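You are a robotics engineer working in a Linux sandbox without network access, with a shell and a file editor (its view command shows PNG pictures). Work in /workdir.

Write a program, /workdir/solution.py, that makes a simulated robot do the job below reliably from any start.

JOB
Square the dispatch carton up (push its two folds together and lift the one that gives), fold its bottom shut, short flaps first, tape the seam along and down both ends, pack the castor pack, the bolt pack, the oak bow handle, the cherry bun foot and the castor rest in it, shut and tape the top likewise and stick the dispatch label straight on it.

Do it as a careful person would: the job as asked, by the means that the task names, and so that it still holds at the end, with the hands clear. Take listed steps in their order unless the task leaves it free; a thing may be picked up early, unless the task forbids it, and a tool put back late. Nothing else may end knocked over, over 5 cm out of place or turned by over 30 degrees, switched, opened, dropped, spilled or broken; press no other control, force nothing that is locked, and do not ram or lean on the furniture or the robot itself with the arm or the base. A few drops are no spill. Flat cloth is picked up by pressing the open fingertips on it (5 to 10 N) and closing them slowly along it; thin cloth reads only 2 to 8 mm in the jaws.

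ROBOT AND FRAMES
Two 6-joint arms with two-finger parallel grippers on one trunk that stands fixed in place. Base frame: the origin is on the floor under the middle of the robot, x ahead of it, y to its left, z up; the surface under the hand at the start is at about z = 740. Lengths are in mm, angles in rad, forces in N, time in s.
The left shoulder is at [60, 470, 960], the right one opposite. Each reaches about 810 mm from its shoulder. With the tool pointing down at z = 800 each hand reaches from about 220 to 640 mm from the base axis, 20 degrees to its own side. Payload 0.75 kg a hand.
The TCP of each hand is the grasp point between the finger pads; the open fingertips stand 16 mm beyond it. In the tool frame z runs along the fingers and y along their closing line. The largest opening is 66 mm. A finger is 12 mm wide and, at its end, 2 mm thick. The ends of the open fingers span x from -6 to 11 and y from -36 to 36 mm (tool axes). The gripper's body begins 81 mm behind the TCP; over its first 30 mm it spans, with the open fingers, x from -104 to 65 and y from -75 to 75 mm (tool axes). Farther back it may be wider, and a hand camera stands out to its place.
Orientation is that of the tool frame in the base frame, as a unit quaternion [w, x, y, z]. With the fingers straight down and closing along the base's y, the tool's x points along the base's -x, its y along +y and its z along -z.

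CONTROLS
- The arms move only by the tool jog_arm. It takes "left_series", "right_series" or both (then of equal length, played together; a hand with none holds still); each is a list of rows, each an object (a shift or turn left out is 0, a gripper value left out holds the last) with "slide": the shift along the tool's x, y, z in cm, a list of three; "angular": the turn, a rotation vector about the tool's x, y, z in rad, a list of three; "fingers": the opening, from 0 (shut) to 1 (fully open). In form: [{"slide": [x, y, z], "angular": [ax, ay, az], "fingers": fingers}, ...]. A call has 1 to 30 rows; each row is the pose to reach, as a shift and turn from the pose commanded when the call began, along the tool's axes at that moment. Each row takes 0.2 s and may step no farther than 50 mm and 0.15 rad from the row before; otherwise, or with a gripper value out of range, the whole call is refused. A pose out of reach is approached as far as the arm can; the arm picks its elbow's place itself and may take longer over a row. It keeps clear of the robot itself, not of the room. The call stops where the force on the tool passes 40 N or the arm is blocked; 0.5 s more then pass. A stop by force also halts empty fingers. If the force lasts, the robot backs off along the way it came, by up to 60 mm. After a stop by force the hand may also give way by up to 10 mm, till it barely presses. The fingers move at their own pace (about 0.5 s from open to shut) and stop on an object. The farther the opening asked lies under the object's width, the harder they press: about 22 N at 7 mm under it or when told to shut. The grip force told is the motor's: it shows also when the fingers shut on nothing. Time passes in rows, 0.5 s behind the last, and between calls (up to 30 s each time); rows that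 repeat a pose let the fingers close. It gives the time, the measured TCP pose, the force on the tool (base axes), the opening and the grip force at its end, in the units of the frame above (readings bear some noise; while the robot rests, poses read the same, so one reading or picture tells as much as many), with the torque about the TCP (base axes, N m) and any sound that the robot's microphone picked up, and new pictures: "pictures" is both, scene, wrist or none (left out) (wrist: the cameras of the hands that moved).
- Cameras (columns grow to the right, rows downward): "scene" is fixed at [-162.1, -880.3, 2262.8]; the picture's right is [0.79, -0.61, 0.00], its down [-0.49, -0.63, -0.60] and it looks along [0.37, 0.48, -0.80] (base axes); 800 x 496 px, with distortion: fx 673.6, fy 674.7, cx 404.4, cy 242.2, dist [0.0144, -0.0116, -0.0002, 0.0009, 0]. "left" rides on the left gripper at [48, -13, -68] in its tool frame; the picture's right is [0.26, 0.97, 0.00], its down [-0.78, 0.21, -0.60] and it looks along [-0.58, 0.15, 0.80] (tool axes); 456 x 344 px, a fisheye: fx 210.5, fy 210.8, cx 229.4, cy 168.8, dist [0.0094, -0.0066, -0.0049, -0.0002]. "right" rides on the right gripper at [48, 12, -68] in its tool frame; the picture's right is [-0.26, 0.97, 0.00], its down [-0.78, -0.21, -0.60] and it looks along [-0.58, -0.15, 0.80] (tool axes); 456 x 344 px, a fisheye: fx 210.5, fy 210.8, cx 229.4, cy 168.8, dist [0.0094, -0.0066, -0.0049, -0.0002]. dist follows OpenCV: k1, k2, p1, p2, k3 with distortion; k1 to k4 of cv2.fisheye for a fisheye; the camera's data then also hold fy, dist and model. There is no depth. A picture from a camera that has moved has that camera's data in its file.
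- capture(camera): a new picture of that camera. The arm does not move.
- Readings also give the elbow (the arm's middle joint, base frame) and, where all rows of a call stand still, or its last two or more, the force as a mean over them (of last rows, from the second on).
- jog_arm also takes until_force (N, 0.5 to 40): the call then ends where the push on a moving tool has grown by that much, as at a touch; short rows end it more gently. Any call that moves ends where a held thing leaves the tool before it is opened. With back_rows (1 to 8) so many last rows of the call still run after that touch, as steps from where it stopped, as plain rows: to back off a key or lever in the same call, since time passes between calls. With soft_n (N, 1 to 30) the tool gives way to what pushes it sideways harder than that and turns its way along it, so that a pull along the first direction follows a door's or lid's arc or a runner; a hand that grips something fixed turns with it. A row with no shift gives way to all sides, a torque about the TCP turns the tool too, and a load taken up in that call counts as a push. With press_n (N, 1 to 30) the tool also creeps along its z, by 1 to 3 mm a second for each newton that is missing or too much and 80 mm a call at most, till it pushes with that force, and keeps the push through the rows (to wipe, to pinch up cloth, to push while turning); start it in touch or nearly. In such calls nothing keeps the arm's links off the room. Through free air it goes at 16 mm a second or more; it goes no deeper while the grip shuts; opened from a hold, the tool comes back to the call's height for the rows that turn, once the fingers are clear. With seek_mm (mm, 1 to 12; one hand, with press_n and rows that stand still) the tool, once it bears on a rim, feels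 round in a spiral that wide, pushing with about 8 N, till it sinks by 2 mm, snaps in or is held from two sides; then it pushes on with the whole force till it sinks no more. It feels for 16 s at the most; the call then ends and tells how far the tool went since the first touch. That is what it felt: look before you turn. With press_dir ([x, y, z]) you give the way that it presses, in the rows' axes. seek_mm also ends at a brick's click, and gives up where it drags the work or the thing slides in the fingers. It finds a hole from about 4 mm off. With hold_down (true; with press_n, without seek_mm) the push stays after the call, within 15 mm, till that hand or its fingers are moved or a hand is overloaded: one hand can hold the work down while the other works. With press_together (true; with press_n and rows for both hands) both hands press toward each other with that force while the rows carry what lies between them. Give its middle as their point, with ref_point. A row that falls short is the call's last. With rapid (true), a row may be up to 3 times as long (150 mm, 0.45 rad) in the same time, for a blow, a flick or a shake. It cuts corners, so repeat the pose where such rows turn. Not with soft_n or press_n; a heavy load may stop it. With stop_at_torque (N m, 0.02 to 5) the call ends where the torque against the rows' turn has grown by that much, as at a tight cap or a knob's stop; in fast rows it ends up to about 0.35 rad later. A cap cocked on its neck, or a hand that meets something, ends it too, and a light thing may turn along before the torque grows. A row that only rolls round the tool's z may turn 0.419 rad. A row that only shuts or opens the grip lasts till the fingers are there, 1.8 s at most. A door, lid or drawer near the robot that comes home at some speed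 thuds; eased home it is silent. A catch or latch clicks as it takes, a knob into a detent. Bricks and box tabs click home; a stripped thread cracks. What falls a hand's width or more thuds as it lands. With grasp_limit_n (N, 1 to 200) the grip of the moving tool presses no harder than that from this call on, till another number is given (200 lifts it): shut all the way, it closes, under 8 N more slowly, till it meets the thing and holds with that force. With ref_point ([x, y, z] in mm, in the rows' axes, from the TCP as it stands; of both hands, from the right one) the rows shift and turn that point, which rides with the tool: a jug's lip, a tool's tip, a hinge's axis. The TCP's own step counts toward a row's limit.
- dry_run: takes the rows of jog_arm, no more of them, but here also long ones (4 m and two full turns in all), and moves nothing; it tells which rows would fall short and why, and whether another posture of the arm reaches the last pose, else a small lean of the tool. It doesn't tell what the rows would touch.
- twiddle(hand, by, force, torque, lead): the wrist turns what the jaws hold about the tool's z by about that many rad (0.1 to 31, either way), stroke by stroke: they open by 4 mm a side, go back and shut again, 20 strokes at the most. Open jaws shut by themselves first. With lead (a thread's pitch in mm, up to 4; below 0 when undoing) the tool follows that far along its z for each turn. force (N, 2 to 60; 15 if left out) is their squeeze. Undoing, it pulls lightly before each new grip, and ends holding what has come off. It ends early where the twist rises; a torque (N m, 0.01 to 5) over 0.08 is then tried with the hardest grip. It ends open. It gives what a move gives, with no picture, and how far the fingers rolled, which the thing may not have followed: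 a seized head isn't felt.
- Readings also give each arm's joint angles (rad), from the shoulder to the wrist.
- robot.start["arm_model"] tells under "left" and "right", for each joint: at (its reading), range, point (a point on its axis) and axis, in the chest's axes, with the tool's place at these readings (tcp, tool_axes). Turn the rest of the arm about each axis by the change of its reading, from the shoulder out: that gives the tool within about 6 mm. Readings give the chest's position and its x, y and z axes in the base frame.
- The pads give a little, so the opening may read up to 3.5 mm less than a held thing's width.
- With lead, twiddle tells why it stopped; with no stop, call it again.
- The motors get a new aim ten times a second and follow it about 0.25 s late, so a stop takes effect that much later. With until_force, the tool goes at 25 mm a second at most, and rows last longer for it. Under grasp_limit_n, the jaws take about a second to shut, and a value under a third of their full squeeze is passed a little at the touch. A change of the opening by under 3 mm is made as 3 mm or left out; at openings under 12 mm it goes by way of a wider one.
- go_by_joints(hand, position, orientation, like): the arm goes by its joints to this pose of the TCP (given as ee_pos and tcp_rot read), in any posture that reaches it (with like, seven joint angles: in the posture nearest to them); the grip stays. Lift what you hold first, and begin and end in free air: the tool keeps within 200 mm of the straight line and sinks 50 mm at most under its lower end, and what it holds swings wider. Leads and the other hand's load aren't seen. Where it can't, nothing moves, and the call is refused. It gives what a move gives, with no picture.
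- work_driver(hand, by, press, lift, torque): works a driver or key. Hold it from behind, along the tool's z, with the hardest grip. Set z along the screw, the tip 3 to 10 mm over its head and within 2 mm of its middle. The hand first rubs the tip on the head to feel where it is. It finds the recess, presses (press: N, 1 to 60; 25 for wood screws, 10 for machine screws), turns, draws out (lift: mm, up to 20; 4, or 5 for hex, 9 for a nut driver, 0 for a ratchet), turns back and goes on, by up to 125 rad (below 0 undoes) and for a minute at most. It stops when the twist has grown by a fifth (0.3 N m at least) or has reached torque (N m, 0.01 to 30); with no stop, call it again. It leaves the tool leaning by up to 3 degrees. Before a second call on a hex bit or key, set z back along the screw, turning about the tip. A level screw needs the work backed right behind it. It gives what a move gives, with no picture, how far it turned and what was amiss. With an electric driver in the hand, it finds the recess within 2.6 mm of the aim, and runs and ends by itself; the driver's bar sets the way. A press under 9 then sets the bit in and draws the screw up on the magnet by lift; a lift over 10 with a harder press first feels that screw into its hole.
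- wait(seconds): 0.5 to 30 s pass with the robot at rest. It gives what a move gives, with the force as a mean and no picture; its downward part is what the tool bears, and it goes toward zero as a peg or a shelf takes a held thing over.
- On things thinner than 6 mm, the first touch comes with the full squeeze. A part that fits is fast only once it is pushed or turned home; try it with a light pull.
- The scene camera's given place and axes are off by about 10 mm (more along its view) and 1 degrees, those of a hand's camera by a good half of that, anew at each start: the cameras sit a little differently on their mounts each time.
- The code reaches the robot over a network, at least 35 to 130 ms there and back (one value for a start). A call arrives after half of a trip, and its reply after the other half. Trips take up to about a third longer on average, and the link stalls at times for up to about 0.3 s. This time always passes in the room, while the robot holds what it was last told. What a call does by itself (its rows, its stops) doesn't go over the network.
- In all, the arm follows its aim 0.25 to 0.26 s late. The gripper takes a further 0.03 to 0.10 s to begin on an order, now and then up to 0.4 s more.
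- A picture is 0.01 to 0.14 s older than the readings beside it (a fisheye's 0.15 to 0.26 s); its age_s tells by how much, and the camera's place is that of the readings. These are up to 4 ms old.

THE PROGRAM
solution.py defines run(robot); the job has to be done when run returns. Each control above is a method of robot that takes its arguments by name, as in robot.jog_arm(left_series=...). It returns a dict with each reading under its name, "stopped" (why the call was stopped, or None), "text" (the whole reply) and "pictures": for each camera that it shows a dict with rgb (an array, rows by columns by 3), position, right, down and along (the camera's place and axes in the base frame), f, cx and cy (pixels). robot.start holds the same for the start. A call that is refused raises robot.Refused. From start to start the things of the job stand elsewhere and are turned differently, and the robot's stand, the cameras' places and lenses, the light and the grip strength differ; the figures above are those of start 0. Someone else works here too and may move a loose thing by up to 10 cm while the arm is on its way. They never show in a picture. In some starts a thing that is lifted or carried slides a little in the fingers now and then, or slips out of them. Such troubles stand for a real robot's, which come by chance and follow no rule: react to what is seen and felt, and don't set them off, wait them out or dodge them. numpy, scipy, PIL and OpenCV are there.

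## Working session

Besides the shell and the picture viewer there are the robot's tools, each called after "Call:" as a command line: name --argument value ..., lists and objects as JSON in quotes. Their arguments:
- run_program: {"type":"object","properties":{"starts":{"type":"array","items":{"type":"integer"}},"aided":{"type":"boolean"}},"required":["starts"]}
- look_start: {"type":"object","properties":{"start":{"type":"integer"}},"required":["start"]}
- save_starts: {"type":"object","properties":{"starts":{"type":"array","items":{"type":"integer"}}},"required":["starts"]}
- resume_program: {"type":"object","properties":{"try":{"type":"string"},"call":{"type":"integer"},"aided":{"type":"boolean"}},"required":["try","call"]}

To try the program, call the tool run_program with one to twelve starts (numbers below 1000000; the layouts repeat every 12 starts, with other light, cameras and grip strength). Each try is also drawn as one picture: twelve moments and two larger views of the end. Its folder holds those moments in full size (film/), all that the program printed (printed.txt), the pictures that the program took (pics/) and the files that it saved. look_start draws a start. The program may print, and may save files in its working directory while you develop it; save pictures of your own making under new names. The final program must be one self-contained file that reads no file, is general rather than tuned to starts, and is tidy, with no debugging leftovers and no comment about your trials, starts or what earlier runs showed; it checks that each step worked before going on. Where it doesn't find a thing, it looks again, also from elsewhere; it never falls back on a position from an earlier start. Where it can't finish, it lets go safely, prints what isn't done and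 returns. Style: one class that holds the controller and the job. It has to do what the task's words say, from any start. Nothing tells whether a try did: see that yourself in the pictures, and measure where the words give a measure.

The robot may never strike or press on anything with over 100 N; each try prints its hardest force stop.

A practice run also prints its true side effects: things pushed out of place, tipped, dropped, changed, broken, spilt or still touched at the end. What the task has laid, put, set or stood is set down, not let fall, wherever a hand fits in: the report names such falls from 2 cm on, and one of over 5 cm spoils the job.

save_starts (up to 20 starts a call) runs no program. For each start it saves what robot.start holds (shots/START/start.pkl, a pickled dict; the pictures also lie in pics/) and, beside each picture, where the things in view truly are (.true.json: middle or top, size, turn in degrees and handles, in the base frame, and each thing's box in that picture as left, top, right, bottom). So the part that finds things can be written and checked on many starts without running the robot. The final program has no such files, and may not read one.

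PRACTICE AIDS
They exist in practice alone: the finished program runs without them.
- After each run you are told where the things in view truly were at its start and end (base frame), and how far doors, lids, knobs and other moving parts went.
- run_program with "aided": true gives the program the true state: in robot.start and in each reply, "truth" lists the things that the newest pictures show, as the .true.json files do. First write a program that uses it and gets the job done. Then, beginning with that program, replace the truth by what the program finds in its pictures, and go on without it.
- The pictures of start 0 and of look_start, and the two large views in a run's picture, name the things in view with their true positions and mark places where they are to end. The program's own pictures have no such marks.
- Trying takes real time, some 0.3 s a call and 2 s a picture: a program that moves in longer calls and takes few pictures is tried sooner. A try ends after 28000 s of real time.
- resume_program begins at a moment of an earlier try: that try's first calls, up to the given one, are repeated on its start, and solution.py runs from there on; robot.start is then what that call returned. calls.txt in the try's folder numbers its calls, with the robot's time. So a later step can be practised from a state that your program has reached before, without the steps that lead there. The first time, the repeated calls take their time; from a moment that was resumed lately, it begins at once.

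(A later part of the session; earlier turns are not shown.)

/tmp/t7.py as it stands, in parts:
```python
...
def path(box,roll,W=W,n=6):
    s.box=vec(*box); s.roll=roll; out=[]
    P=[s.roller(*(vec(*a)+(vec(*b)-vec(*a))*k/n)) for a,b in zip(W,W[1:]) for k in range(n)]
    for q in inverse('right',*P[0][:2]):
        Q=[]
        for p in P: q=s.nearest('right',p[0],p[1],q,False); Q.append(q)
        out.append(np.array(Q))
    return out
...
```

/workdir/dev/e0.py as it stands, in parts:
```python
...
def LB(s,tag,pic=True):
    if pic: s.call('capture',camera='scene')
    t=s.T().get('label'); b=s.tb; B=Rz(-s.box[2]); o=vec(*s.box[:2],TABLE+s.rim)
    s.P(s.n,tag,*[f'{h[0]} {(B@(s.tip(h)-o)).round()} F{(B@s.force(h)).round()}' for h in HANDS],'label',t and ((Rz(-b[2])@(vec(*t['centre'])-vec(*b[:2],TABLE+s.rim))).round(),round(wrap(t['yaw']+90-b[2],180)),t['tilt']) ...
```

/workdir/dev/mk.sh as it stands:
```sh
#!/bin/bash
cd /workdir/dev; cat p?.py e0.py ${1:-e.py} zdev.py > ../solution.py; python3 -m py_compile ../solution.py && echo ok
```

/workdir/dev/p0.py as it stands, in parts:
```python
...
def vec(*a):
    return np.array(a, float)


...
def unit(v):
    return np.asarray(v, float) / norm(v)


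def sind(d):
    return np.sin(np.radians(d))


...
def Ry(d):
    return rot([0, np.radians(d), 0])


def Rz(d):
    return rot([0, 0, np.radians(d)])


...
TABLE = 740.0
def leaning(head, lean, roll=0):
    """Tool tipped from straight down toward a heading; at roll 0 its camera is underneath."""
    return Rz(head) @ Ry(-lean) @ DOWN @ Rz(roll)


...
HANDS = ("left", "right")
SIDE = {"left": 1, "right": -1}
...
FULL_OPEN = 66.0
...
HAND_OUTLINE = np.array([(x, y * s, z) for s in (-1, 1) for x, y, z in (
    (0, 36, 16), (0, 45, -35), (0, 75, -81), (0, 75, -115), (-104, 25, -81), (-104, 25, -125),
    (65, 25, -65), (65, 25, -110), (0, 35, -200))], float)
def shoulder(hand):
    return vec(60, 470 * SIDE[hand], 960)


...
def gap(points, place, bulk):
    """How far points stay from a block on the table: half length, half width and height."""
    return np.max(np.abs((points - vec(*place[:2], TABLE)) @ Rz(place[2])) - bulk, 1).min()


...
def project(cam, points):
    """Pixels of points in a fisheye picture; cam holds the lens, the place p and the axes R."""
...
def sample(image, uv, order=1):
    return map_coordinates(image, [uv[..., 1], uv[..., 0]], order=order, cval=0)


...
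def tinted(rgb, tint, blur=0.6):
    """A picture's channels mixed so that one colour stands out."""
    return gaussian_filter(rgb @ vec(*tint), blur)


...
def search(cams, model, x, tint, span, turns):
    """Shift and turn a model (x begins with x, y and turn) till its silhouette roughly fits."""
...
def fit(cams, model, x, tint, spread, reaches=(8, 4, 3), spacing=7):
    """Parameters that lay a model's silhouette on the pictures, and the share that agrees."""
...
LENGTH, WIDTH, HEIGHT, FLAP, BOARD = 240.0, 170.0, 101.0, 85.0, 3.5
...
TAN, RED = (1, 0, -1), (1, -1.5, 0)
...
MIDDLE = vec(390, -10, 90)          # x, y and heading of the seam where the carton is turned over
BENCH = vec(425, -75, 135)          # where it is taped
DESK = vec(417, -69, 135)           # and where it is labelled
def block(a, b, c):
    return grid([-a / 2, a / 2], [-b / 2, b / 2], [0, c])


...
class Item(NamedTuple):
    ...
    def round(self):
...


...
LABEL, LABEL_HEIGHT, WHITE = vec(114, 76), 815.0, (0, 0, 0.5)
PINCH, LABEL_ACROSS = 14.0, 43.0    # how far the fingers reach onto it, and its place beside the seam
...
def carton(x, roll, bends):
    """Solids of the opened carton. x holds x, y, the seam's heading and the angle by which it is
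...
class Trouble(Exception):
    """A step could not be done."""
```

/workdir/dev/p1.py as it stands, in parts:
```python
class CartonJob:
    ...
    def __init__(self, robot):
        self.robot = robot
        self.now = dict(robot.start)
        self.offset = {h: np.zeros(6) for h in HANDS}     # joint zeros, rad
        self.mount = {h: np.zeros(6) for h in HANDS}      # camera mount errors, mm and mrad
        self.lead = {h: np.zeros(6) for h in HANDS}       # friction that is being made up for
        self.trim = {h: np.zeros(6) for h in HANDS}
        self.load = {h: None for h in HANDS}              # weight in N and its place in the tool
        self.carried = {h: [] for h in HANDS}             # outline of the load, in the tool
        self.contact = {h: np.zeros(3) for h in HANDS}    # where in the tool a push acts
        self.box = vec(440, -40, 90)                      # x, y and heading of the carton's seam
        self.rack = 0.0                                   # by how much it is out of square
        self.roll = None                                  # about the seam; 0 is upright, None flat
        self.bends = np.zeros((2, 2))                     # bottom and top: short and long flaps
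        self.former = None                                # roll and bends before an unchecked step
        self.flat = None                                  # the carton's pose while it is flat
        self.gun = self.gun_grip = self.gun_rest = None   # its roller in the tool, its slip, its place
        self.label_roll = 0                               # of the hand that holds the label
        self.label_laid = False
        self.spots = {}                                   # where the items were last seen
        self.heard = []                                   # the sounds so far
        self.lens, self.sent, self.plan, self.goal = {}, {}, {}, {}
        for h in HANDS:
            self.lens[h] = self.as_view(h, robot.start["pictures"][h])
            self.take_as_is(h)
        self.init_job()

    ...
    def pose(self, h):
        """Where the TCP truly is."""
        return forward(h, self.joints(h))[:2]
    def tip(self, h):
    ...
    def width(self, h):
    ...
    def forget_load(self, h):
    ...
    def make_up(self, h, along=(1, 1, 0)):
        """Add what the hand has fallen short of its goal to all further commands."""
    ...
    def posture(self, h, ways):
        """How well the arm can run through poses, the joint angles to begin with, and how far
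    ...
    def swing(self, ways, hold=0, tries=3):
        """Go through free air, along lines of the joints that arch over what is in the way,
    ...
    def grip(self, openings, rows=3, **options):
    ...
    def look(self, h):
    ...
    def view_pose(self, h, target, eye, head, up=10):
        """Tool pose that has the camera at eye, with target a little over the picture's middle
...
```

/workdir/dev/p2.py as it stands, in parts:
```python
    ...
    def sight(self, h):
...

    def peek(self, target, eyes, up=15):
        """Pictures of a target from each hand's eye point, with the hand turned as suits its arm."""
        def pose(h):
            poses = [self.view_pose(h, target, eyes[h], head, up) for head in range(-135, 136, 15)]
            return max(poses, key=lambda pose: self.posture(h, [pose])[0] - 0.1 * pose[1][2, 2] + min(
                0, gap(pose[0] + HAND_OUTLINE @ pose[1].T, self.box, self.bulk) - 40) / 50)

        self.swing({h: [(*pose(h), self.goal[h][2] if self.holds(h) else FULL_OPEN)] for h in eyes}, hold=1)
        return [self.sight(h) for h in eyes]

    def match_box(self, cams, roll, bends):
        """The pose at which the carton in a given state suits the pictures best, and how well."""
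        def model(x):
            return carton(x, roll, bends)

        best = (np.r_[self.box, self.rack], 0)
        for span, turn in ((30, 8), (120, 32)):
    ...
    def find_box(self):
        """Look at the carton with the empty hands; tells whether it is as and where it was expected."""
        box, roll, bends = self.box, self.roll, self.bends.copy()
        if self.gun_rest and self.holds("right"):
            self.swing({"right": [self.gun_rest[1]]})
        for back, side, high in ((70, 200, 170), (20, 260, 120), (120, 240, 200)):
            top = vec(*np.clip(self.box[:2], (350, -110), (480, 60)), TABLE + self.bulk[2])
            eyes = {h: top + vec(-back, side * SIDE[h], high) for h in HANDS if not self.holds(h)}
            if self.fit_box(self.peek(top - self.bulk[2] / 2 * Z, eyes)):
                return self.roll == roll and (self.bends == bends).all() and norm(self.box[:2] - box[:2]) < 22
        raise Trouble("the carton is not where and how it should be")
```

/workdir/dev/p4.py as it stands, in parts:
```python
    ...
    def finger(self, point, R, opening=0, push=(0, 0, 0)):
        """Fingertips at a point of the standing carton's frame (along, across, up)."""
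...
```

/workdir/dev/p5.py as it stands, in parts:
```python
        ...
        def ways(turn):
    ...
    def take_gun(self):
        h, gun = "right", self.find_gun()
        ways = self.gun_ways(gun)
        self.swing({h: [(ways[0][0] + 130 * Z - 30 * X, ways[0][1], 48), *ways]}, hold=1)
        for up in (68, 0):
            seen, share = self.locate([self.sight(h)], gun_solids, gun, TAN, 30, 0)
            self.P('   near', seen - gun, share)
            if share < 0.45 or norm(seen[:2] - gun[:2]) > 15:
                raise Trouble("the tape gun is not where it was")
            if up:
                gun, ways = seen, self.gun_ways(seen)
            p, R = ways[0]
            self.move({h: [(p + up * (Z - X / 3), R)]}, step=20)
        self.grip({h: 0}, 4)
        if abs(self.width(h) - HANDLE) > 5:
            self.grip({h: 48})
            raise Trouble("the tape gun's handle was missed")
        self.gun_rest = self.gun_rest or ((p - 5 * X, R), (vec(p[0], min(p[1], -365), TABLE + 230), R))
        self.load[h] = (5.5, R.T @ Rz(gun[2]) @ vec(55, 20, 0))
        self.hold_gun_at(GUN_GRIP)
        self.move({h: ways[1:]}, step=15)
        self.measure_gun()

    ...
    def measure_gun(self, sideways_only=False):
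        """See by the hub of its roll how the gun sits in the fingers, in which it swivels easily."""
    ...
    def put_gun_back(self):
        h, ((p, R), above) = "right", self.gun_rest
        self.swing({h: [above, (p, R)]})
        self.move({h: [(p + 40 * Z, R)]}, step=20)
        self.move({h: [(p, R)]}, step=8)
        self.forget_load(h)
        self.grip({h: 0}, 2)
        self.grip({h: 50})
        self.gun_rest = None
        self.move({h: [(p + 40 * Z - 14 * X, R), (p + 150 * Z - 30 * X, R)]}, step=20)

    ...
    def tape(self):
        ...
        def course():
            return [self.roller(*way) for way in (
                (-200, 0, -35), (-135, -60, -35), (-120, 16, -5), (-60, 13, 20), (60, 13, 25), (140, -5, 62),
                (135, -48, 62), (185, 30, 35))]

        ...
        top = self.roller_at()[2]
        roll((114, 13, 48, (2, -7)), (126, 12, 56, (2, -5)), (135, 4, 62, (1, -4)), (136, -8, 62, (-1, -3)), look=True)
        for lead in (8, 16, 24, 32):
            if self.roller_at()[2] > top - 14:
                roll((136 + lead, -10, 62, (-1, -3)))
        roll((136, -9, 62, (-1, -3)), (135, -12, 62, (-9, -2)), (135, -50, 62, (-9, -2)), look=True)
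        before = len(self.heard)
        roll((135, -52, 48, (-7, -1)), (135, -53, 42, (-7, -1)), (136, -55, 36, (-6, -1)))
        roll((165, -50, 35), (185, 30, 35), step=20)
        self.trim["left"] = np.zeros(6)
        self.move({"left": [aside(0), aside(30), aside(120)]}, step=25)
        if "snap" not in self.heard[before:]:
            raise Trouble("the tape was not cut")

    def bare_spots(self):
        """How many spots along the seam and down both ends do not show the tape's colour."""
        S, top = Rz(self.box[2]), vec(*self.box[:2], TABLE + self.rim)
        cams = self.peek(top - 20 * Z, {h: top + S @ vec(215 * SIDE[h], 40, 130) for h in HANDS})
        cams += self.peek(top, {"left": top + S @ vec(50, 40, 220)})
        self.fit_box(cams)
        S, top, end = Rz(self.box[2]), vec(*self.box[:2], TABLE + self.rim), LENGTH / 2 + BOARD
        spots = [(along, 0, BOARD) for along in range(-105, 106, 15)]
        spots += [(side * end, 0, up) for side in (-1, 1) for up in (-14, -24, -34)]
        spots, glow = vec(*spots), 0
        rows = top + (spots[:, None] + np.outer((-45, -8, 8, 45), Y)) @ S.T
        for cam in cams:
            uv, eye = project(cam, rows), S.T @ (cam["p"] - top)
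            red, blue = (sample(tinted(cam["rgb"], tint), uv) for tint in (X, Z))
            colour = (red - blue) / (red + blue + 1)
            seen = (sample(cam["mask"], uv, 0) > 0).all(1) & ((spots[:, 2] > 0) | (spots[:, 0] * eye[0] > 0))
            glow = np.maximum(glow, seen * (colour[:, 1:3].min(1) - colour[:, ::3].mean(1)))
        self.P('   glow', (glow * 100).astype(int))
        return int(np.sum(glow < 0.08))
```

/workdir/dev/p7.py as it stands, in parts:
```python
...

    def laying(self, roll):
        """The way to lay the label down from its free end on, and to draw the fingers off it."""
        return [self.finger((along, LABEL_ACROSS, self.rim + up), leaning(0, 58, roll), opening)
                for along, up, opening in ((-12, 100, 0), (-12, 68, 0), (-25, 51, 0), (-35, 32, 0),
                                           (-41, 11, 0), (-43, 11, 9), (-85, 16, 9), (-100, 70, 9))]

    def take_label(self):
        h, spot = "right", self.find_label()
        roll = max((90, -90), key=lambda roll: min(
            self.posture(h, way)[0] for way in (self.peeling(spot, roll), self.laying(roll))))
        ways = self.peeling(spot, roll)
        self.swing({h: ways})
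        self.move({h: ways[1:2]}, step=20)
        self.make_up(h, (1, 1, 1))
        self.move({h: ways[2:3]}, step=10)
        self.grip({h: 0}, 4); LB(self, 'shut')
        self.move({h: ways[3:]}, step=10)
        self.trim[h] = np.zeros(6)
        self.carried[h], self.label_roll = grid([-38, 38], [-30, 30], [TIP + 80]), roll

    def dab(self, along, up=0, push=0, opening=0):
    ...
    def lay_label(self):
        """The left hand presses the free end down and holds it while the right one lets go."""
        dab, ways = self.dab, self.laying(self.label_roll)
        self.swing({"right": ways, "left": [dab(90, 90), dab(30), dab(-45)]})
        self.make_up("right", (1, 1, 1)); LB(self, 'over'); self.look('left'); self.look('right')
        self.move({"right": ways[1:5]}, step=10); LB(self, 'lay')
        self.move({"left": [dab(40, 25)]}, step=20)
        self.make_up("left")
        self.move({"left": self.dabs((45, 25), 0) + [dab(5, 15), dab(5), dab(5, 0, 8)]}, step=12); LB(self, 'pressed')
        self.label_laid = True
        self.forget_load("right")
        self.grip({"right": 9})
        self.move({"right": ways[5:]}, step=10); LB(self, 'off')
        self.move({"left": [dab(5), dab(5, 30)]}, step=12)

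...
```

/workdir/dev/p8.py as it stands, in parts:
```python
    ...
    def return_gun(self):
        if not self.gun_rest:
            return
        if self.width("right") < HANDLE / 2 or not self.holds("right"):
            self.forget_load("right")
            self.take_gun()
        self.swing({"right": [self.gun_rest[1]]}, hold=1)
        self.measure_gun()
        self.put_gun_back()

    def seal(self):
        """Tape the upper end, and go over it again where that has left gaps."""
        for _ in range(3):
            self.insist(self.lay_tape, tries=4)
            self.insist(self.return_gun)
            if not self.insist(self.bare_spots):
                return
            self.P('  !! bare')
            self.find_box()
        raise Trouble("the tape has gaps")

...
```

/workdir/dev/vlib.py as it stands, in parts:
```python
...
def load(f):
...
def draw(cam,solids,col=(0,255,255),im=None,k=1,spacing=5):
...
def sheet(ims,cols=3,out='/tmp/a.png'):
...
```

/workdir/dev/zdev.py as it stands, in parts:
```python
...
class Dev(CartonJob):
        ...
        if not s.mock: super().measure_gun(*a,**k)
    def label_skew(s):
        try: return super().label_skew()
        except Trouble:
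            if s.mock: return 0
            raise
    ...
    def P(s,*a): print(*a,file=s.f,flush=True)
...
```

Call:
run_program --starts '[23,25]' --aided true

```text
start 23: the program ran to its end; ended at 61 s after 40 calls; force stops 0; side effects: spares gun is still touched; picture: runs/080_start23/film.png
truly, at the start (base frame, mm): castor pack middle [684.0, 342.0, 757.0], turned -152.0 degrees; dispatch carton inside top [430.0, 19.0, 828.0], turned -102.0 degrees; bolt pack middle [466.0, 283.0, 755.0], turned -44.0 degrees; oak bow handle middle [673.0, 146.0, 755.0], turned -48.0 degrees; cherry bun foot middle [538.0, 418.0, 759.0], turned 165.0 degrees; castor rest middle [366.0, 281.0, 749.0], turned -48.0 degrees; dispatch label middle [444.0, -547.0, 815.0], turned -63.0 degrees; dispatch carton back bottom flap middle [347.0, -138.0, 752.0], turned to 0.0 degrees (shut 90.0, open 0.0); dispatch carton right bottom flap middle [344.0, -173.0, 745.0], turned to -0.0 degrees (shut 90.0, open 0.0); dispatch carton front bottom flap middle [382.0, 29.0, 742.0], turned to 0.0 degrees (shut 90.0, open 0.0); dispatch carton left bottom flap middle [393.0, 62.0, 749.0], turned to 0.0 degrees (shut 90.0, open 0.0); dispatch carton back wall middle [439.0, -157.0, 752.0], turned to 178.0 degrees (shut 90.0, open 0.0); dispatch carton right wall middle [432.0, -191.0, 745.0], turned to 2.0 degrees (shut 90.0, open 0.0); dispatch carton left wall middle [481.0, 44.0, 749.0], turned to 2.0 degrees (shut 90.0, open 0.0); dispatch carton back top flap middle [531.0, -176.0, 752.0], turned to 0.0 degrees (shut 90.0, open 0.0); dispatch carton right top flap middle [520.0, -210.0, 745.0], turned to -0.0 degrees (shut 90.0, open 0.0)
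truly, at the end (base frame, mm): castor pack middle [684.0, 342.0, 757.0], turned -152.0 degrees; dispatch carton inside top [430.0, 20.0, 828.0], turned -103.0 degrees; bolt pack middle [466.0, 283.0, 755.0], turned -44.0 degrees; oak bow handle middle [673.0, 146.0, 755.0], turned -48.0 degrees; cherry bun foot middle [538.0, 418.0, 759.0], turned 165.0 degrees; castor rest middle [366.0, 281.0, 749.0], turned -48.0 degrees; dispatch label middle [444.0, -547.0, 815.0], turned -63.0 degrees; red tape gun middle [654.0, -296.0, 1058.0], turned 141.0 degrees; dispatch carton back top flap middle [528.0, -177.0, 752.0], turned to -0.0 degrees (shut 90.0, open 0.0); leaflet middle [878.0, -77.0, 873.0], turned -90.0 degrees; dispatch carton left bottom flap middle [393.0, 64.0, 749.0], turned to 0.0 degrees (shut 90.0, open 0.0); label feeder middle [467.0, -536.0, 777.0], turned -63.0 degrees
truly, parts that move: dispatch carton back bottom flap turns from 90 (shut) to 0 (open) degrees: 0 at the start, 0 to 0 on the way, 0 at the end; dispatch carton right bottom flap turns from 90 (shut) to 0 (open) degrees: -0 at the start, -0 to -0 on the way, -0 at the end; dispatch carton front bottom flap turns from 90 (shut) to 0 (open) degrees: 0 at the start, 0 to 0 on the way, 0 at the end; dispatch carton left bottom flap turns from 90 (shut) to 0 (open) degrees: 0 at the start, 0 to 0 on the way, 0 at the end; dispatch carton back wall turns from 90 (shut) to 0 (open) degrees: 178 at the start, 178 to 178 on the way, 178 at the end; dispatch carton right wall turns from 90 (shut) to 0 (open) degrees: 2 at the start, 2 to 2 on the way, 2 at the end; dispatch carton left wall turns from 90 (shut) to 0 (open) degrees: 2 at the start, 2 to 2 on the way, 2 at the end; dispatch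 carton back top flap turns from 90 (shut) to 0 (open) degrees: 0 at the start, 0 to 0 on the way, -0 at the end

start 25: the program ran to its end; ended at 542 s after 288 calls; force stops 0; side effects: none; picture: runs/080_start25/film.png
truly, at the start (base frame, mm): dispatch carton middle [424.0, 24.0, 742.0], turned -74.0 degrees; castor pack middle [605.0, 327.0, 757.0], turned 137.0 degrees; dispatch carton inside top [381.0, 11.0, 828.0], turned -74.0 degrees; bolt pack middle [493.0, 248.0, 755.0], turned 21.0 degrees; oak bow handle middle [442.0, 413.0, 755.0], turned 50.0 degrees; cherry bun foot middle [310.0, 375.0, 759.0], turned -11.0 degrees; castor rest middle [387.0, 275.0, 749.0], turned 28.0 degrees; dispatch label middle [418.0, -533.0, 815.0], turned -76.0 degrees; dispatch carton back bottom flap middle [382.0, -166.0, 752.0], turned to 0.0 degrees (shut 90.0, open 0.0); dispatch carton front bottom flap middle [334.0, -3.0, 742.0], turned to 0.0 degrees (shut 90.0, open 0.0); dispatch carton left bottom flap middle [328.0, 32.0, 749.0], turned to 0.0 degrees (shut 90.0, open 0.0); dispatch carton right bottom flap middle [396.0, -198.0, 745.0], turned to -0.0 degrees (shut 90.0, open 0.0); dispatch carton back wall middle [472.0, -139.0, 752.0], turned to 178.0 degrees (shut 90.0, open 0.0); dispatch carton left wall middle [414.0, 58.0, 749.0], turned to 2.0 degrees (shut 90.0, open 0.0); dispatch carton back top flap middle [562.0, -112.0, 752.0], turned to 0.0 degrees (shut 90.0, open 0.0); dispatch carton front top flap middle [514.0, 50.0, 742.0], turned to 0.0 degrees (shut 90.0, open 0.0)
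truly, at the end (base frame, mm): castor pack middle [605.0, 327.0, 757.0], turned 137.0 degrees; dispatch carton inside top [381.0, 11.0, 828.0], turned -74.0 degrees; bolt pack middle [493.0, 248.0, 755.0], turned 21.0 degrees; oak bow handle middle [442.0, 413.0, 755.0], turned 50.0 degrees; cherry bun foot middle [310.0, 375.0, 759.0], turned -11.0 degrees; castor rest middle [387.0, 275.0, 749.0], turned 28.0 degrees; dispatch label middle [418.0, -533.0, 815.0], turned -76.0 degrees; red tape gun middle [485.0, -326.0, 769.0], turned -1.0 degrees; dispatch carton right bottom flap middle [396.0, -198.0, 745.0], turned to -0.0 degrees (shut 90.0, open 0.0); label feeder middle [444.0, -527.0, 777.0], turned -76.0 degrees; dispatch carton back bottom flap middle [382.0, -166.0, 752.0], turned to 0.0 degrees (shut 90.0, open 0.0); dispatch carton back wall middle [472.0, -139.0, 752.0], turned to 178.0 degrees (shut 90.0, open 0.0); dispatch carton right top flap middle [568.0, -147.0, 745.0], turned to -0.0 degrees (shut 90.0, open 0.0); dispatch carton back top flap middle [562.0, -112.0, 752.0], turned to 0.0 degrees (shut 90.0, open 0.0); dispatch carton left wall middle [414.0, 58.0, 749.0], turned to 2.0 degrees (shut 90.0, open 0.0); dispatch carton left top flap middle [500.0, 83.0, 749.0], turned to 0.0 degrees (shut 90.0, open 0.0)
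truly, parts that move: dispatch carton back bottom flap turns from 90 (shut) to 0 (open) degrees: 0 at the start, 0 to 0 on the way, 0 at the end; dispatch carton front bottom flap turns from 90 (shut) to 0 (open) degrees: 0 at the start, 0 to 0 on the way, 0 at the end; dispatch carton left bottom flap turns from 90 (shut) to 0 (open) degrees: 0 at the start, 0 to 0 on the way, 0 at the end; dispatch carton right bottom flap turns from 90 (shut) to 0 (open) degrees: -0 at the start, -0 to -0 on the way, -0 at the end; dispatch carton back wall turns from 90 (shut) to 0 (open) degrees: 178 at the start, 178 to 178 on the way, 178 at the end; dispatch carton left wall turns from 90 (shut) to 0 (open) degrees: 2 at the start, 2 to 2 on the way, 2 at the end; dispatch carton back top flap turns from 90 (shut) to 0 (open) degrees: 0 at the start, 0 to 0 on the way, 0 at the end; dispatch carton front top flap turns from 90 (shut) to 0 (open) degrees: 0 at the start, 0 to 0 on the way, 0 at the end
```

```bash
cd /workdir; for d in runs/080_*; do echo $d; grep -o 'measured g[0-9]*' $d/log.txt | cut -c11- | tr '\n' ' '; dev/lg $d | grep -E '!!|Trace|>>|lies' | cut -c1-190; done
```

```text
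runs/080_start23
51 50  !! the right hand cannot reach [243 113 1124]
 lies {'name': 'red tape gun', 'centre': [655.0, -296.0, 1056.0], 'size': [307.0, 125.0, 58.0], 'yaw': 141.0, 'tilt': 88, 'foot_top_z': [890.0, 1222.0], 'handles': [[676.0, -312.0, 1148.0]],
runs/080_start25
54 50 43 55 55 53 56 55 51 55 55 54 55 55 48 56 55 52 56 54 56 55 54 50 55 52 41 55 55 54 50 49 47 55 49 49 
```

```bash
cd /workdir; grep -h glow runs/076_*/log.txt | sed 's/  */ /g'; python3 - <<'E'
import sys; sys.path.insert(0,'/workdir/dev')
from vlib import *
ims=[]
for d,ns,box,rim in (('076_start23',(146,147,149),(416.5,-79.1,134.8),187),('076_start25',(370,371,373),(419.8,-89.9,134.5),104)):
    fs=[f for n in range(ns[0]-1,ns[2]+1) for f in glob.glob(f'/workdir/runs/{d}/views/{n:03d}_*.pkl')]; print(fs)
    for f in fs[-3:]:
        cam=load(f); S,top=Rz(box[2]),vec(*box[:2],TABLE+rim)
        spots=[(a,0,BOARD) for a in range(-105,106,15)]+[(s*123.5,0,u) for s in(-1,1) for u in(-14,-24,-34)]
        im=cam['rgb'].copy()
        for u in project(cam,top+(vec(*spots)[:,None]+np.outer((-45,-8,8,45),Y))@S.T).reshape(-1,2):
            if 0<u[0]<455 and 0<u[1]<343: im[int(u[1]+.5),int(u[0]+.5)]=(0,255,255)
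        ims.append(im)
sheet(ims)
E
```

```text
 glow [34 35 34 32 30 30 30 29 29 29 28 29 30 25 31 33 30 28 35 35 35]
 glow [27 36 36 37 38 39 41 40 42 41 41 40 39 37 36 24 24 26 35 34 32]
 glow [38 39 30 36 34 32 32 31 30 30 33 32 32 30 30 21 19 21 31 30 31]
 glow [10 33 38 36 38 38 37 36 35 36 34 33 33 32 35 29 26 27 32 32 30]
 glow [40 35 36 33 35 34 35 32 30 31 30 30 32 30 31 23 21 20 33 32 32]
 glow [38 34 36 38 39 39 40 42 42 40 41 39 40 36 37 27 26 25 34 32 31]
 glow [37 38 38 37 37 38 37 36 36 34 36 35 25 26 33 30 26 0 31 33 31]
 glow [37 37 36 36 35 33 32 33 31 32 32 32 31 32 31 23 24 23 33 31 32]
 glow [ 4 31 37 37 37 38 37 38 35 33 33 34 33 34 34 25 26 22 31 33 29]
 glow [15 35 36 37 38 38 40 37 36 34 34 33 34 35 36 26 23 18 35 30 32]
 glow [34 34 33 33 33 32 32 32 33 32 33 35 36 38 15 14 31 31 32 31 30]
 glow [27 34 34 36 38 39 40 39 34 32 33 34 34 34 28 26 26 22 32 32 30]
 glow [35 34 35 35 35 35 35 34 34 33 33 33 34 31 17 29 28 28 35 35 34]
 glow [17 33 33 37 37 36 35 34 34 34 35 35 34 33 22 28 26 28 34 35 33]
['/workdir/runs/076_start23/views/146_l.pkl', '/workdir/runs/076_start23/views/147_r.pkl', '/workdir/runs/076_start23/views/149_l.pkl']
['/workdir/runs/076_start25/views/370_l.pkl', '/workdir/runs/076_start25/views/371_r.pkl', '/workdir/runs/076_start25/views/373_l.pkl']
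```

View /tmp/a.png

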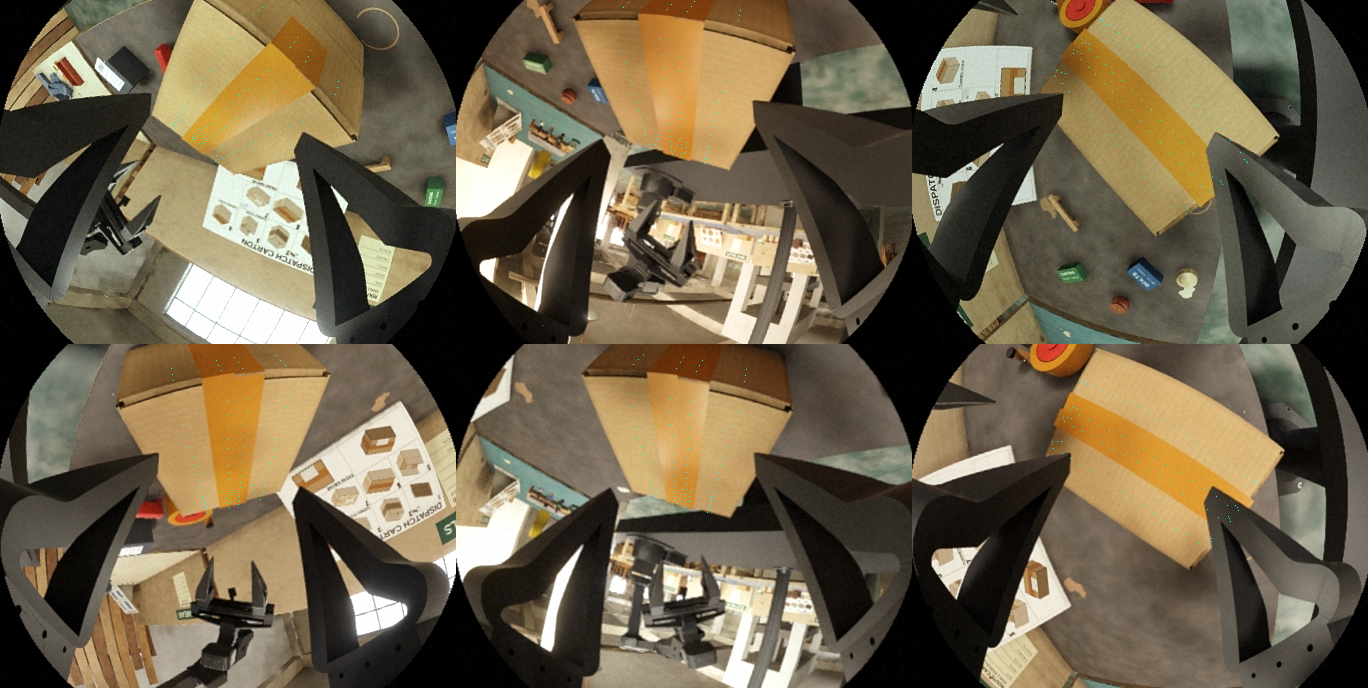

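```bash
cd /workdir; python3 - <<'E'
import sys; sys.path.insert(0,'/workdir/dev')
from vlib import *
ims=[]
for d,fs,box,roll,bends in (('076_start25',('370_l','371_r','373_l'),(418.3,-91.8,133.8,0),0,[[90,90],[90,90]]),):
    for f in fs:
        cam=load(f'/workdir/runs/{d}/views/{f}.pkl')
        ims.append(draw(cam,carton(vec(*box),roll,vec(*bends)),(0,0,255),k=2,spacing=3)[:500,100:800])
sheet(ims,2)
E
```

```text
(no output)
```

View /tmp/a.png

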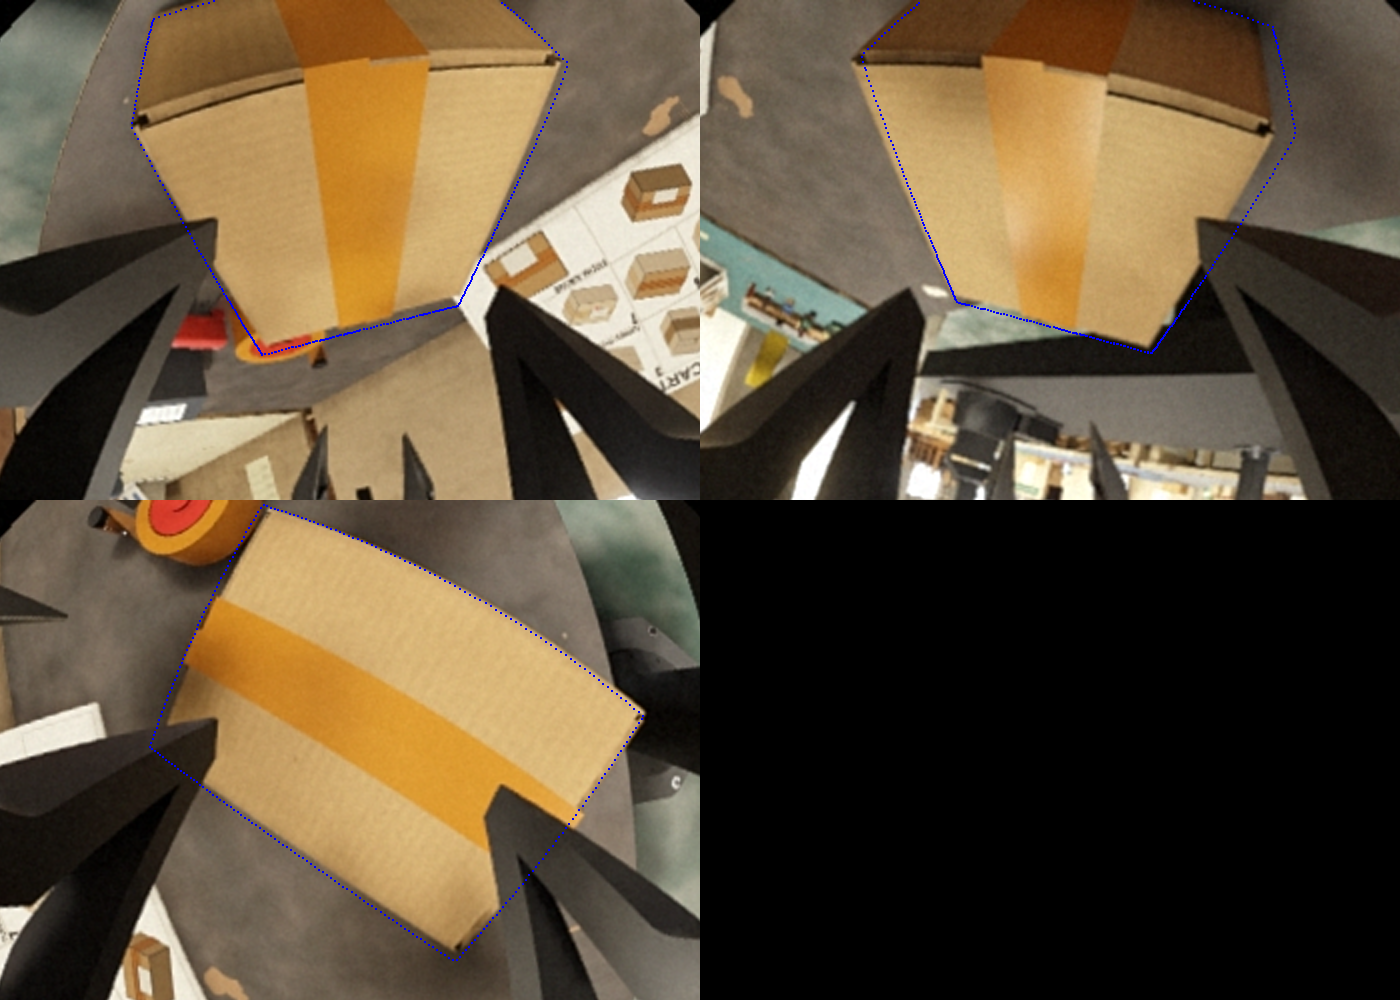

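```bash
cd /workdir; python3 - <<'E'
import sys; sys.path.insert(0,'/workdir/dev'); from ed import *
cut('p5','    def bare_spots(',None,'''    def bare_spots(self):
        """How many spots along the seam and down both ends show in a picture, but not the tape's colour."""
        def model(x):
            return carton(np.r_[x, 0], self.roll, self.bends)

        self.find_box()
        S, top = Rz(self.box[2]), vec(*self.box[:2], TABLE + self.rim)
        cams = self.peek(top - 60 * Z, {h: top + S @ vec(235 * SIDE[h], 40, 130) for h in HANDS}, 10)
        cams += self.peek(top, {"left": top + S @ vec(30, 40, 230)})
        spots = [(along, 0, BOARD) for along in range(-102, 103, 17)]
        spots = vec(*spots, *((side * (LENGTH / 2 + BOARD), 0, -down) for side in (-1, 1) for down in (14, 23, 32)))
        glow = np.full(len(spots), np.nan)
        for cam in cams:
            x, share = fit([cam], model, self.box, TAN, vec(8, 8, 3), (12, 6, 3))
            S, top = Rz(x[2]), vec(*x[:2], TABLE + self.rim)
            uv = project(cam, top + (spots[:, None] + np.outer((-45, -8, 8, 45), Y)) @ S.T)
            red, blue = (sample(tinted(cam["rgb"], tint), uv) for tint in (X, Z))
            colour = (red - blue) / (red + blue + 1)
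            faces = (spots[:, 2] > 0) | (spots[:, 0] * ((cam["p"] - top) @ S[:, 0]) > LENGTH ** 2 / 3)
            seen = faces & (sample(cam["mask"], uv, 0) > 0).all(1)
            glow = np.fmax(glow, np.where(seen, colour[:, 1:3].min(1) - colour[:, ::3].mean(1), np.nan))
            self.P('   view', x - self.box, '%.2f' % share)
        self.P('   glow', (glow * 100).round())
        return int(np.sum(glow < 0.08))
''')
sub('p8','''            self.P('  !! bare')
            self.find_box()
''','''            self.P('  !! bare')
''')
E
dev/lg runs/076_start22 | grep -B12 -A12 '>> 198' | cut -c1-200; python3 dev/rec.py runs/076_start22 194 199 | cut -c1-100
```

```text
[158] shift t=299.9 C[306, -7, 876] y-92 t90 a=91.4 
 fit 168 [390.3 -10.3 90.5 1.6] q0.86 err [89.3 -4.3 0.5] [-0.3 -0.2 -0.6] [-0.5 0.2 0.5]
[168] tumble t=321.3 C[388, -6, 915] y-90 t180 a=91.3 
 fit 178 [394.3 -12.2 91.5 1.6] q0.81 err [2.3 -6.2 0.5] [-1 0.3 -0.7] [0.9 -0.5 -0.2]
 fit 178 [440.9 -17.7 90.9 3.5] q0.69 err [48.9 -11.7 -0.1] [-0.9 -0.9 -0.5] [0.1 9.3 0.1]
[178] tumble t=345.2 C[479, -7, 792] y-89 t90 a=91.3 
 item 184 castor p [645.5 220 125.5] q0.88 err [5.5 -6 ] 0.5
 grip 47.3 [0.7 -1.4 3.9]
 fit 189 [395.6 -11 91.4 1.2] q0.92 err [3.6 -5 0.4]
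 down [0.6 0 3.5]
194 castor pack pc [3, -55, 24] y-0 t0
 item 196 bolt pac [485.9 366.3 8.1] q0.90 err [3.9 -2.7] 0.1
 >> 198 stopped in row 1 (left hand): the force on the tool passed its limit at 44 N (the readings are from after the stop); the commanded pose is now the mea
 !! a move ended early: stopped in row 1 (left hand): the force on the tool passed its limit at 44 N (the readings are from after the stop); the commanded pose is now the measured one
 fit 204 [395.8 -11.4 91.1 1.2] q0.89 err [3.8 -5.4 0.1] [-1.4 -0.1 -1.2] [-0.2 -0.1 0.5]
 item 210 bolt pac [456.9 415.7 18.3] q0.90 err [2.9 -2.3] 0.3
 grip 47.3 [1.7 0.3 -0.1]
 fit 215 [396 -10.9 91.6 1.2] q0.88 err [4 -4.9 0.6]
 down [-3.3 -5.2 1.4]
220 bolt pack pc [1, -62, 24] y0 t0 | pb [-9, 4, 21] y0 t3
 item 222 oak bow [431.6 222.8 7.5] q0.82 err [2.6 -2.2] 0.5
 grip 13.6 [0.7 -0.7 -1.6]
 fit 227 [397.5 -11.7 91.4 1.1] q0.88 err [3.5 -5.2 0.4]
 down [-2.3 1.2 9.4]
232 oak bow handle pc [2, -63, 24] y0 t0 | pb [-9, 3, 21] y-1 t3 | ho [-1, 57, 15] y4 t90
194 t=384.7 l [465. 363. 836.] F[2. 0. 1.] e[-4. -2. -4.] r [ 334. -138. 1048.] F[-1.  0. -1.] e[ 1.
195 t=None C[479.0, -7.0, 792.0] -89.0 90 a=91.3 [390.0, 116.0, 792.0]
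196 t=386.5 l [491. 363. 786.] F[-14.   1.  34.] e[-1. -3. 16.] r [ 334. -138. 1048.] F[ 1. -1.  0.]
197 t=387.5 l [497. 376. 781.] F[ 0. -1. -1.] r [ 333. -139. 1048.] F[-1. -1. -1.] C[479.0, -7.0, 79
198 t=391.7 l [ 497.  383. 1105.] F[-4.  0. -2.] e[-3. -0. -6.] r [ 334. -137. 1106.] F[-1. -2. -2.]
```

```bash
cd /workdir; python3 - <<'E'
import sys; sys.path.insert(0,'/workdir/dev'); from ed import *
sub('p6','''        self.grip({h: 0}, 4)
        self.P('   grip %.1f' % self.width(h), self.pose(h)[0] - p)
        if abs(self.width(h) - item.grip) > 7 or self.pose(h)[0][2] > p[2] + 8:
''','''        if self.pose(h)[0][2] > p[2] + 8:
            raise Trouble(f"a finger came down on the {item.name}")
        self.grip({h: 0}, 4)
        self.P('   grip %.1f' % self.width(h), self.pose(h)[0] - p)
        if abs(self.width(h) - item.grip) > 7:
''')
sub('p5','''        self.gun_rest = self.gun_rest or ((p - 5 * X, R), (vec(p[0], min(p[1], -365), TABLE + 230), R))
''','''        self.gun_rest, self.gun_park = self.gun_rest or (p - 5 * X, R), ways[-1]
''')
sub('p5','''        h, ((p, R), above) = "right", self.gun_rest
        self.swing({h: [above, (p, R)]})
''','''        h, (p, R) = "right", self.gun_rest
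        self.swing({h: [(vec(p[0], min(p[1], -365), TABLE + 230), R), (p, R)]}, hold=1)
        self.measure_gun()
''')
sub('p8','''        self.swing({"right": [self.gun_rest[1]]}, hold=1)
        self.measure_gun()
''','')
sub('p2','self.swing({"right": [self.gun_rest[1]]})','self.swing({"right": [self.gun_park]})')
sub('p1','''        self.gun = self.gun_grip = self.gun_rest = None   # its roller in the tool, its slip, its place
''','''        self.gun = self.gun_grip = None                   # the gun's roller in the tool, and its seat
        self.gun_rest = self.gun_park = None              # poses: where it belongs, where it waits
''')
sub('p5','''(-200, 0, -35), (-135, -60, -35)''','''(-185, -10, -35), (-135, -60, -35)''')
sub('p5','''(135, -48, 62), (185, 30, 35))]''','''(135, -48, 62), (170, 20, 30))]''')
sub('p5','''roll((165, -50, 35), (185, 30, 35), step=20)''','''roll((165, -50, 35), (170, 20, 30), step=20)''')
sub('p0','BENCH = vec(425, -75, 135)','BENCH = vec(420, -80, 136)')
sys.path.insert(0,'/workdir/dev')
E
grep -h ' over ' runs/076_*/log.txt | sed 's/  */ /g' | cut -c1-170; python3 - <<'E'
import sys,re; sys.path.insert(0,'/workdir/dev')
from vlib import *
ims=[]
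for k in (18,21,27):
    n=int(re.search(r'(\d+) over ',open(f'/workdir/runs/076_start{k}/log.txt').read()).group(1))
    ims.append([load(f'/workdir/runs/076_start{k}/views/{n+i:03d}_{h}.pkl')['rgb'] for i,h in((1,'l'),(2,'r'))])
sheet([i[0] for i in ims]+[i[1] for i in ims])
E
```

```text
352 over l [91. 42. 92.] F[-1. 1. 1.] r [-13. 42. 103.] F[ 2. 4. -0.] label (array([18., 43., 75.]), 1, 43)
377 over l [92. 43. 94.] F[-0. 0. 2.] r [-11. 43. 99.] F[1. 4. 0.] label (array([14., 44., 74.]), 0, 43)
360 over l [90. 43. 95.] F[-1. 1. 2.] r [-12. 43. 103.] F[1. 4. 0.] label (array([19., 41., 75.]), 1, 43)
449 over l [89. 44. 97.] F[ 3. -1. -1.] r [-12. 43. 101.] F[ 2. 3. -0.] label (array([16., 50., 75.]), 0, 43)
346 over l [91. 42. 94.] F[ 0. -1. 0.] r [-12. 45. 103.] F[ 1. 4. -1.] label (array([20., 45., 75.]), 0, 43)
352 over l [91. 43. 94.] F[-1. -0. 1.] r [-11. 42. 100.] F[2. 3. 0.] label (array([17., 42., 76.]), 0, 45)
```

View /tmp/a.png

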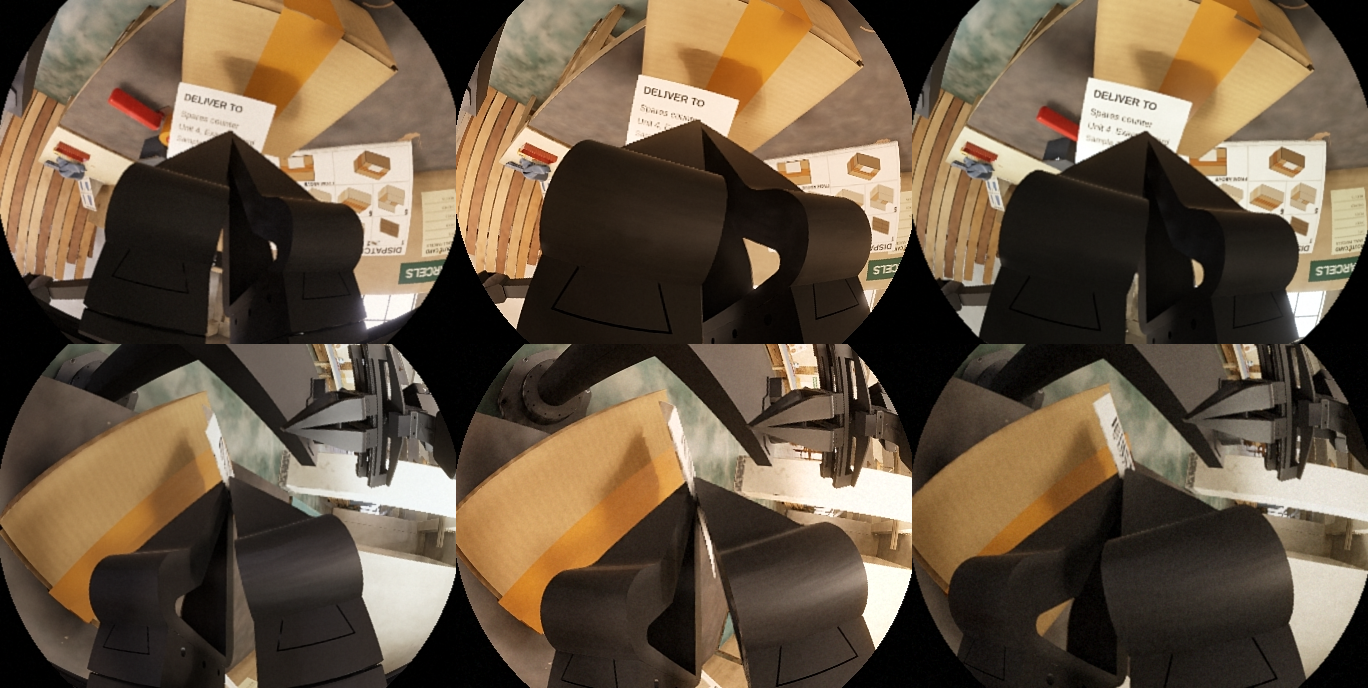

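```bash
cd /workdir; python3 - <<'E'
import sys; sys.path.insert(0,'/workdir/dev'); from ed import *
cut('p7','    def laying(','    def take_label','''    def laying(self, roll, aside=0, skew=0):
        """The way to lay the label down from its free end on, and to draw the fingers off it."""
        R = Ry(32) @ Rz(-skew) @ Ry(-32) @ leaning(0, 58, roll)
        return [self.finger((along, LABEL_ACROSS - aside, self.rim + up), R, opening)
                for along, up, opening in ((-12, 100, 0), (-12, 68, 0), (-25, 51, 0), (-35, 32, 0),
                                           (-41, 11, 0), (-43, 11, 9), (-85, 16, 9), (-100, 70, 9))]

    def measure_label(self):
        """By how far the label over the carton hangs aside and askew in the right hand's fingers."""
        def model(x):
            return [block(*LABEL, 0.5) @ (S @ Ry(43) @ Rz(x[2])).T + vec(*x[:2], middle[2])]

        S, cams = Rz(self.box[2]), [self.sight("left")]
        middle = self.tip("right") + S @ vec(30, 0, -27)
        x = search(cams, model, np.r_[middle[:2], 0], WHITE, 24, range(-24, 25, 4))
        x, share = fit(cams, model, x, WHITE, vec(10, 10, 10), (12, 6, 3), 4)
        self.P('   hangs', S[:2, :2].T @ (x[:2] - middle[:2]), '%.1f q%.2f' % (x[2], share))
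        if share < 0.3:
            self.forget_load("right")
            raise Trouble("the label is not in the fingers")
        return (x[:2] - middle[:2]) @ S[:2, 1] - (LABEL[0] / 2 - PINCH) * sind(x[2]), x[2]

''')
sub('p7','''        dab, ways = self.dab, self.laying(self.label_roll)
        self.swing({"right": ways, "left": [dab(90, 90), dab(30), dab(-45)]})
        self.make_up("right", (1, 1, 1)); LB(self, 'over'); self.look('left'); self.look('right')
''','''        dab = self.dab
        self.swing({"right": self.laying(self.label_roll), "left": [dab(100, 105, 0, FULL_OPEN), dab(30), dab(-45)]},
                   hold=1)
        self.make_up("right", (1, 1, 1)); LB(self, 'over')
        ways = self.laying(self.label_roll, *self.measure_label())
''')
sub('zdev','''    def label_skew(s):''','''    def measure_label(s): return (0,0) if s.mock else super().measure_label()
    def label_skew(s):''')
E
sh dev/mk.sh; dev/mall
```

```text
ok
0   !! bare_spots the left hand cannot reach [ 407.  -79. 1083.]   !! bare_spots the left hand cannot reach [ 407.  -79. 1083.]   !! bare_spots the left hand cannot reach [ 407.  -79. 1083.] real 2 s, sim 279 s
1   !! bare_spots the left hand cannot reach [ 407.  -80. 1082.]   !! bare_spots the left hand cannot reach [ 407.  -80. 1082.]   !! bare_spots the left hand cannot reach [ 407.  -80. 1082.] real 2 s, sim 310 s
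2   !! bare_spots the left hand cannot reach [ 407.  -80. 1083.]   !! bare_spots the left hand cannot reach [ 407.  -80. 1083.]   !! bare_spots the left hand cannot reach [ 407.  -80. 1083.] real 2 s, sim 279 s
3   !! bare_spots the left hand cannot reach [ 407.  -80. 1083.]   !! bare_spots the left hand cannot reach [ 407.  -80. 1083.]   !! bare_spots the left hand cannot reach [ 407.  -80. 1083.] real 2 s, sim 279 s
4   !! bare_spots the left hand cannot reach [ 407.  -80. 1083.]   !! bare_spots the left hand cannot reach [ 407.  -80. 1083.]   !! bare_spots the left hand cannot reach [ 407.  -80. 1083.] real 2 s, sim 279 s
5   !! bare_spots the left hand cannot reach [ 407.  -80. 1083.]   !! bare_spots the left hand cannot reach [ 407.  -80. 1083.]   !! bare_spots the left hand cannot reach [ 407.  -80. 1083.] real 2 s, sim 280 s
6   !! bare_spots the left hand cannot reach [ 407.  -80. 1082.]   !! bare_spots the left hand cannot reach [ 407.  -80. 1082.]   !! bare_spots the left hand cannot reach [ 407.  -80. 1082.] real 2 s, sim 280 s
7   !! bare_spots the left hand cannot reach [ 408.  -80. 1082.]   !! bare_spots the left hand cannot reach [ 408.  -80. 1082.]   !! bare_spots the left hand cannot reach [ 408.  -80. 1082.] real 2 s, sim 281 s
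8   !! bare_spots the left hand cannot reach [ 407.  -80. 1082.]   !! bare_spots the left hand cannot reach [ 407.  -80. 1082.]   !! bare_spots the left hand cannot reach [ 407.  -80. 1082.] real 2 s, sim 311 s
9   !! bare_spots the left hand cannot reach [ 407.  -80. 1082.]   !! bare_spots the left hand cannot reach [ 407.  -80. 1082.]   !! bare_spots the left hand cannot reach [ 407.  -80. 1082.] real 2 s, sim 280 s
10   !! bare_spots the left hand cannot reach [ 407.  -80. 1082.]   !! bare_spots the left hand cannot reach [ 407.  -80. 1082.]   !! bare_spots the left hand cannot reach [ 407.  -80. 1082.] real 2 s, sim 281 s
11   !! bare_spots the left hand cannot reach [ 407.  -80. 1083.]   !! bare_spots the left hand cannot reach [ 407.  -80. 1083.]   !! bare_spots the left hand cannot reach [ 407.  -80. 1083.] real 2 s, sim 278 s
```

```bash
cd /workdir; python3 - <<'E'
import sys; sys.path.insert(0,'/workdir/dev'); from ed import *
cut('p2','    def peek(','        self.swing({h: [(*pose(h)','''    def peek(self, target, eyes, up=15):
        """Pictures of a target from each hand's eye point, or from as near to it as the arm gets."""
        def merit(h, way):
            room = gap(way[0] + HAND_OUTLINE @ way[1].T, self.box, self.bulk)
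            return self.posture(h, [way])[0] - 0.1 * way[1][2, 2] + min(0, room - 40) / 50

        def pose(h):
            for nearer in range(0, 121, 30):
                eye = eyes[h] + nearer * unit((shoulder(h) - eyes[h]) * (1, 1, 0))
                way = max((self.view_pose(h, target, eye, head, up) for head in range(-135, 136, 15)),
                          key=lambda way: merit(h, way))
                if self.posture(h, [way])[2] > 0:
                    break
            return way

''')
sub('p5','top + S @ vec(30, 40, 230)','top + S @ vec(50, 40, 220)')
E
sh dev/mk.sh; dev/mall
```

```text
ok
0 real 12 s, sim 648 s
1 real 12 s, sim 667 s
2 real 12 s, sim 638 s
3 real 13 s, sim 640 s
4 real 12 s, sim 643 s
5 real 13 s, sim 645 s
6 real 13 s, sim 653 s
7 real 13 s, sim 640 s
8 real 13 s, sim 677 s
9 real 12 s, sim 662 s
10 real 11 s, sim 642 s
11 real 11 s, sim 646 s
```

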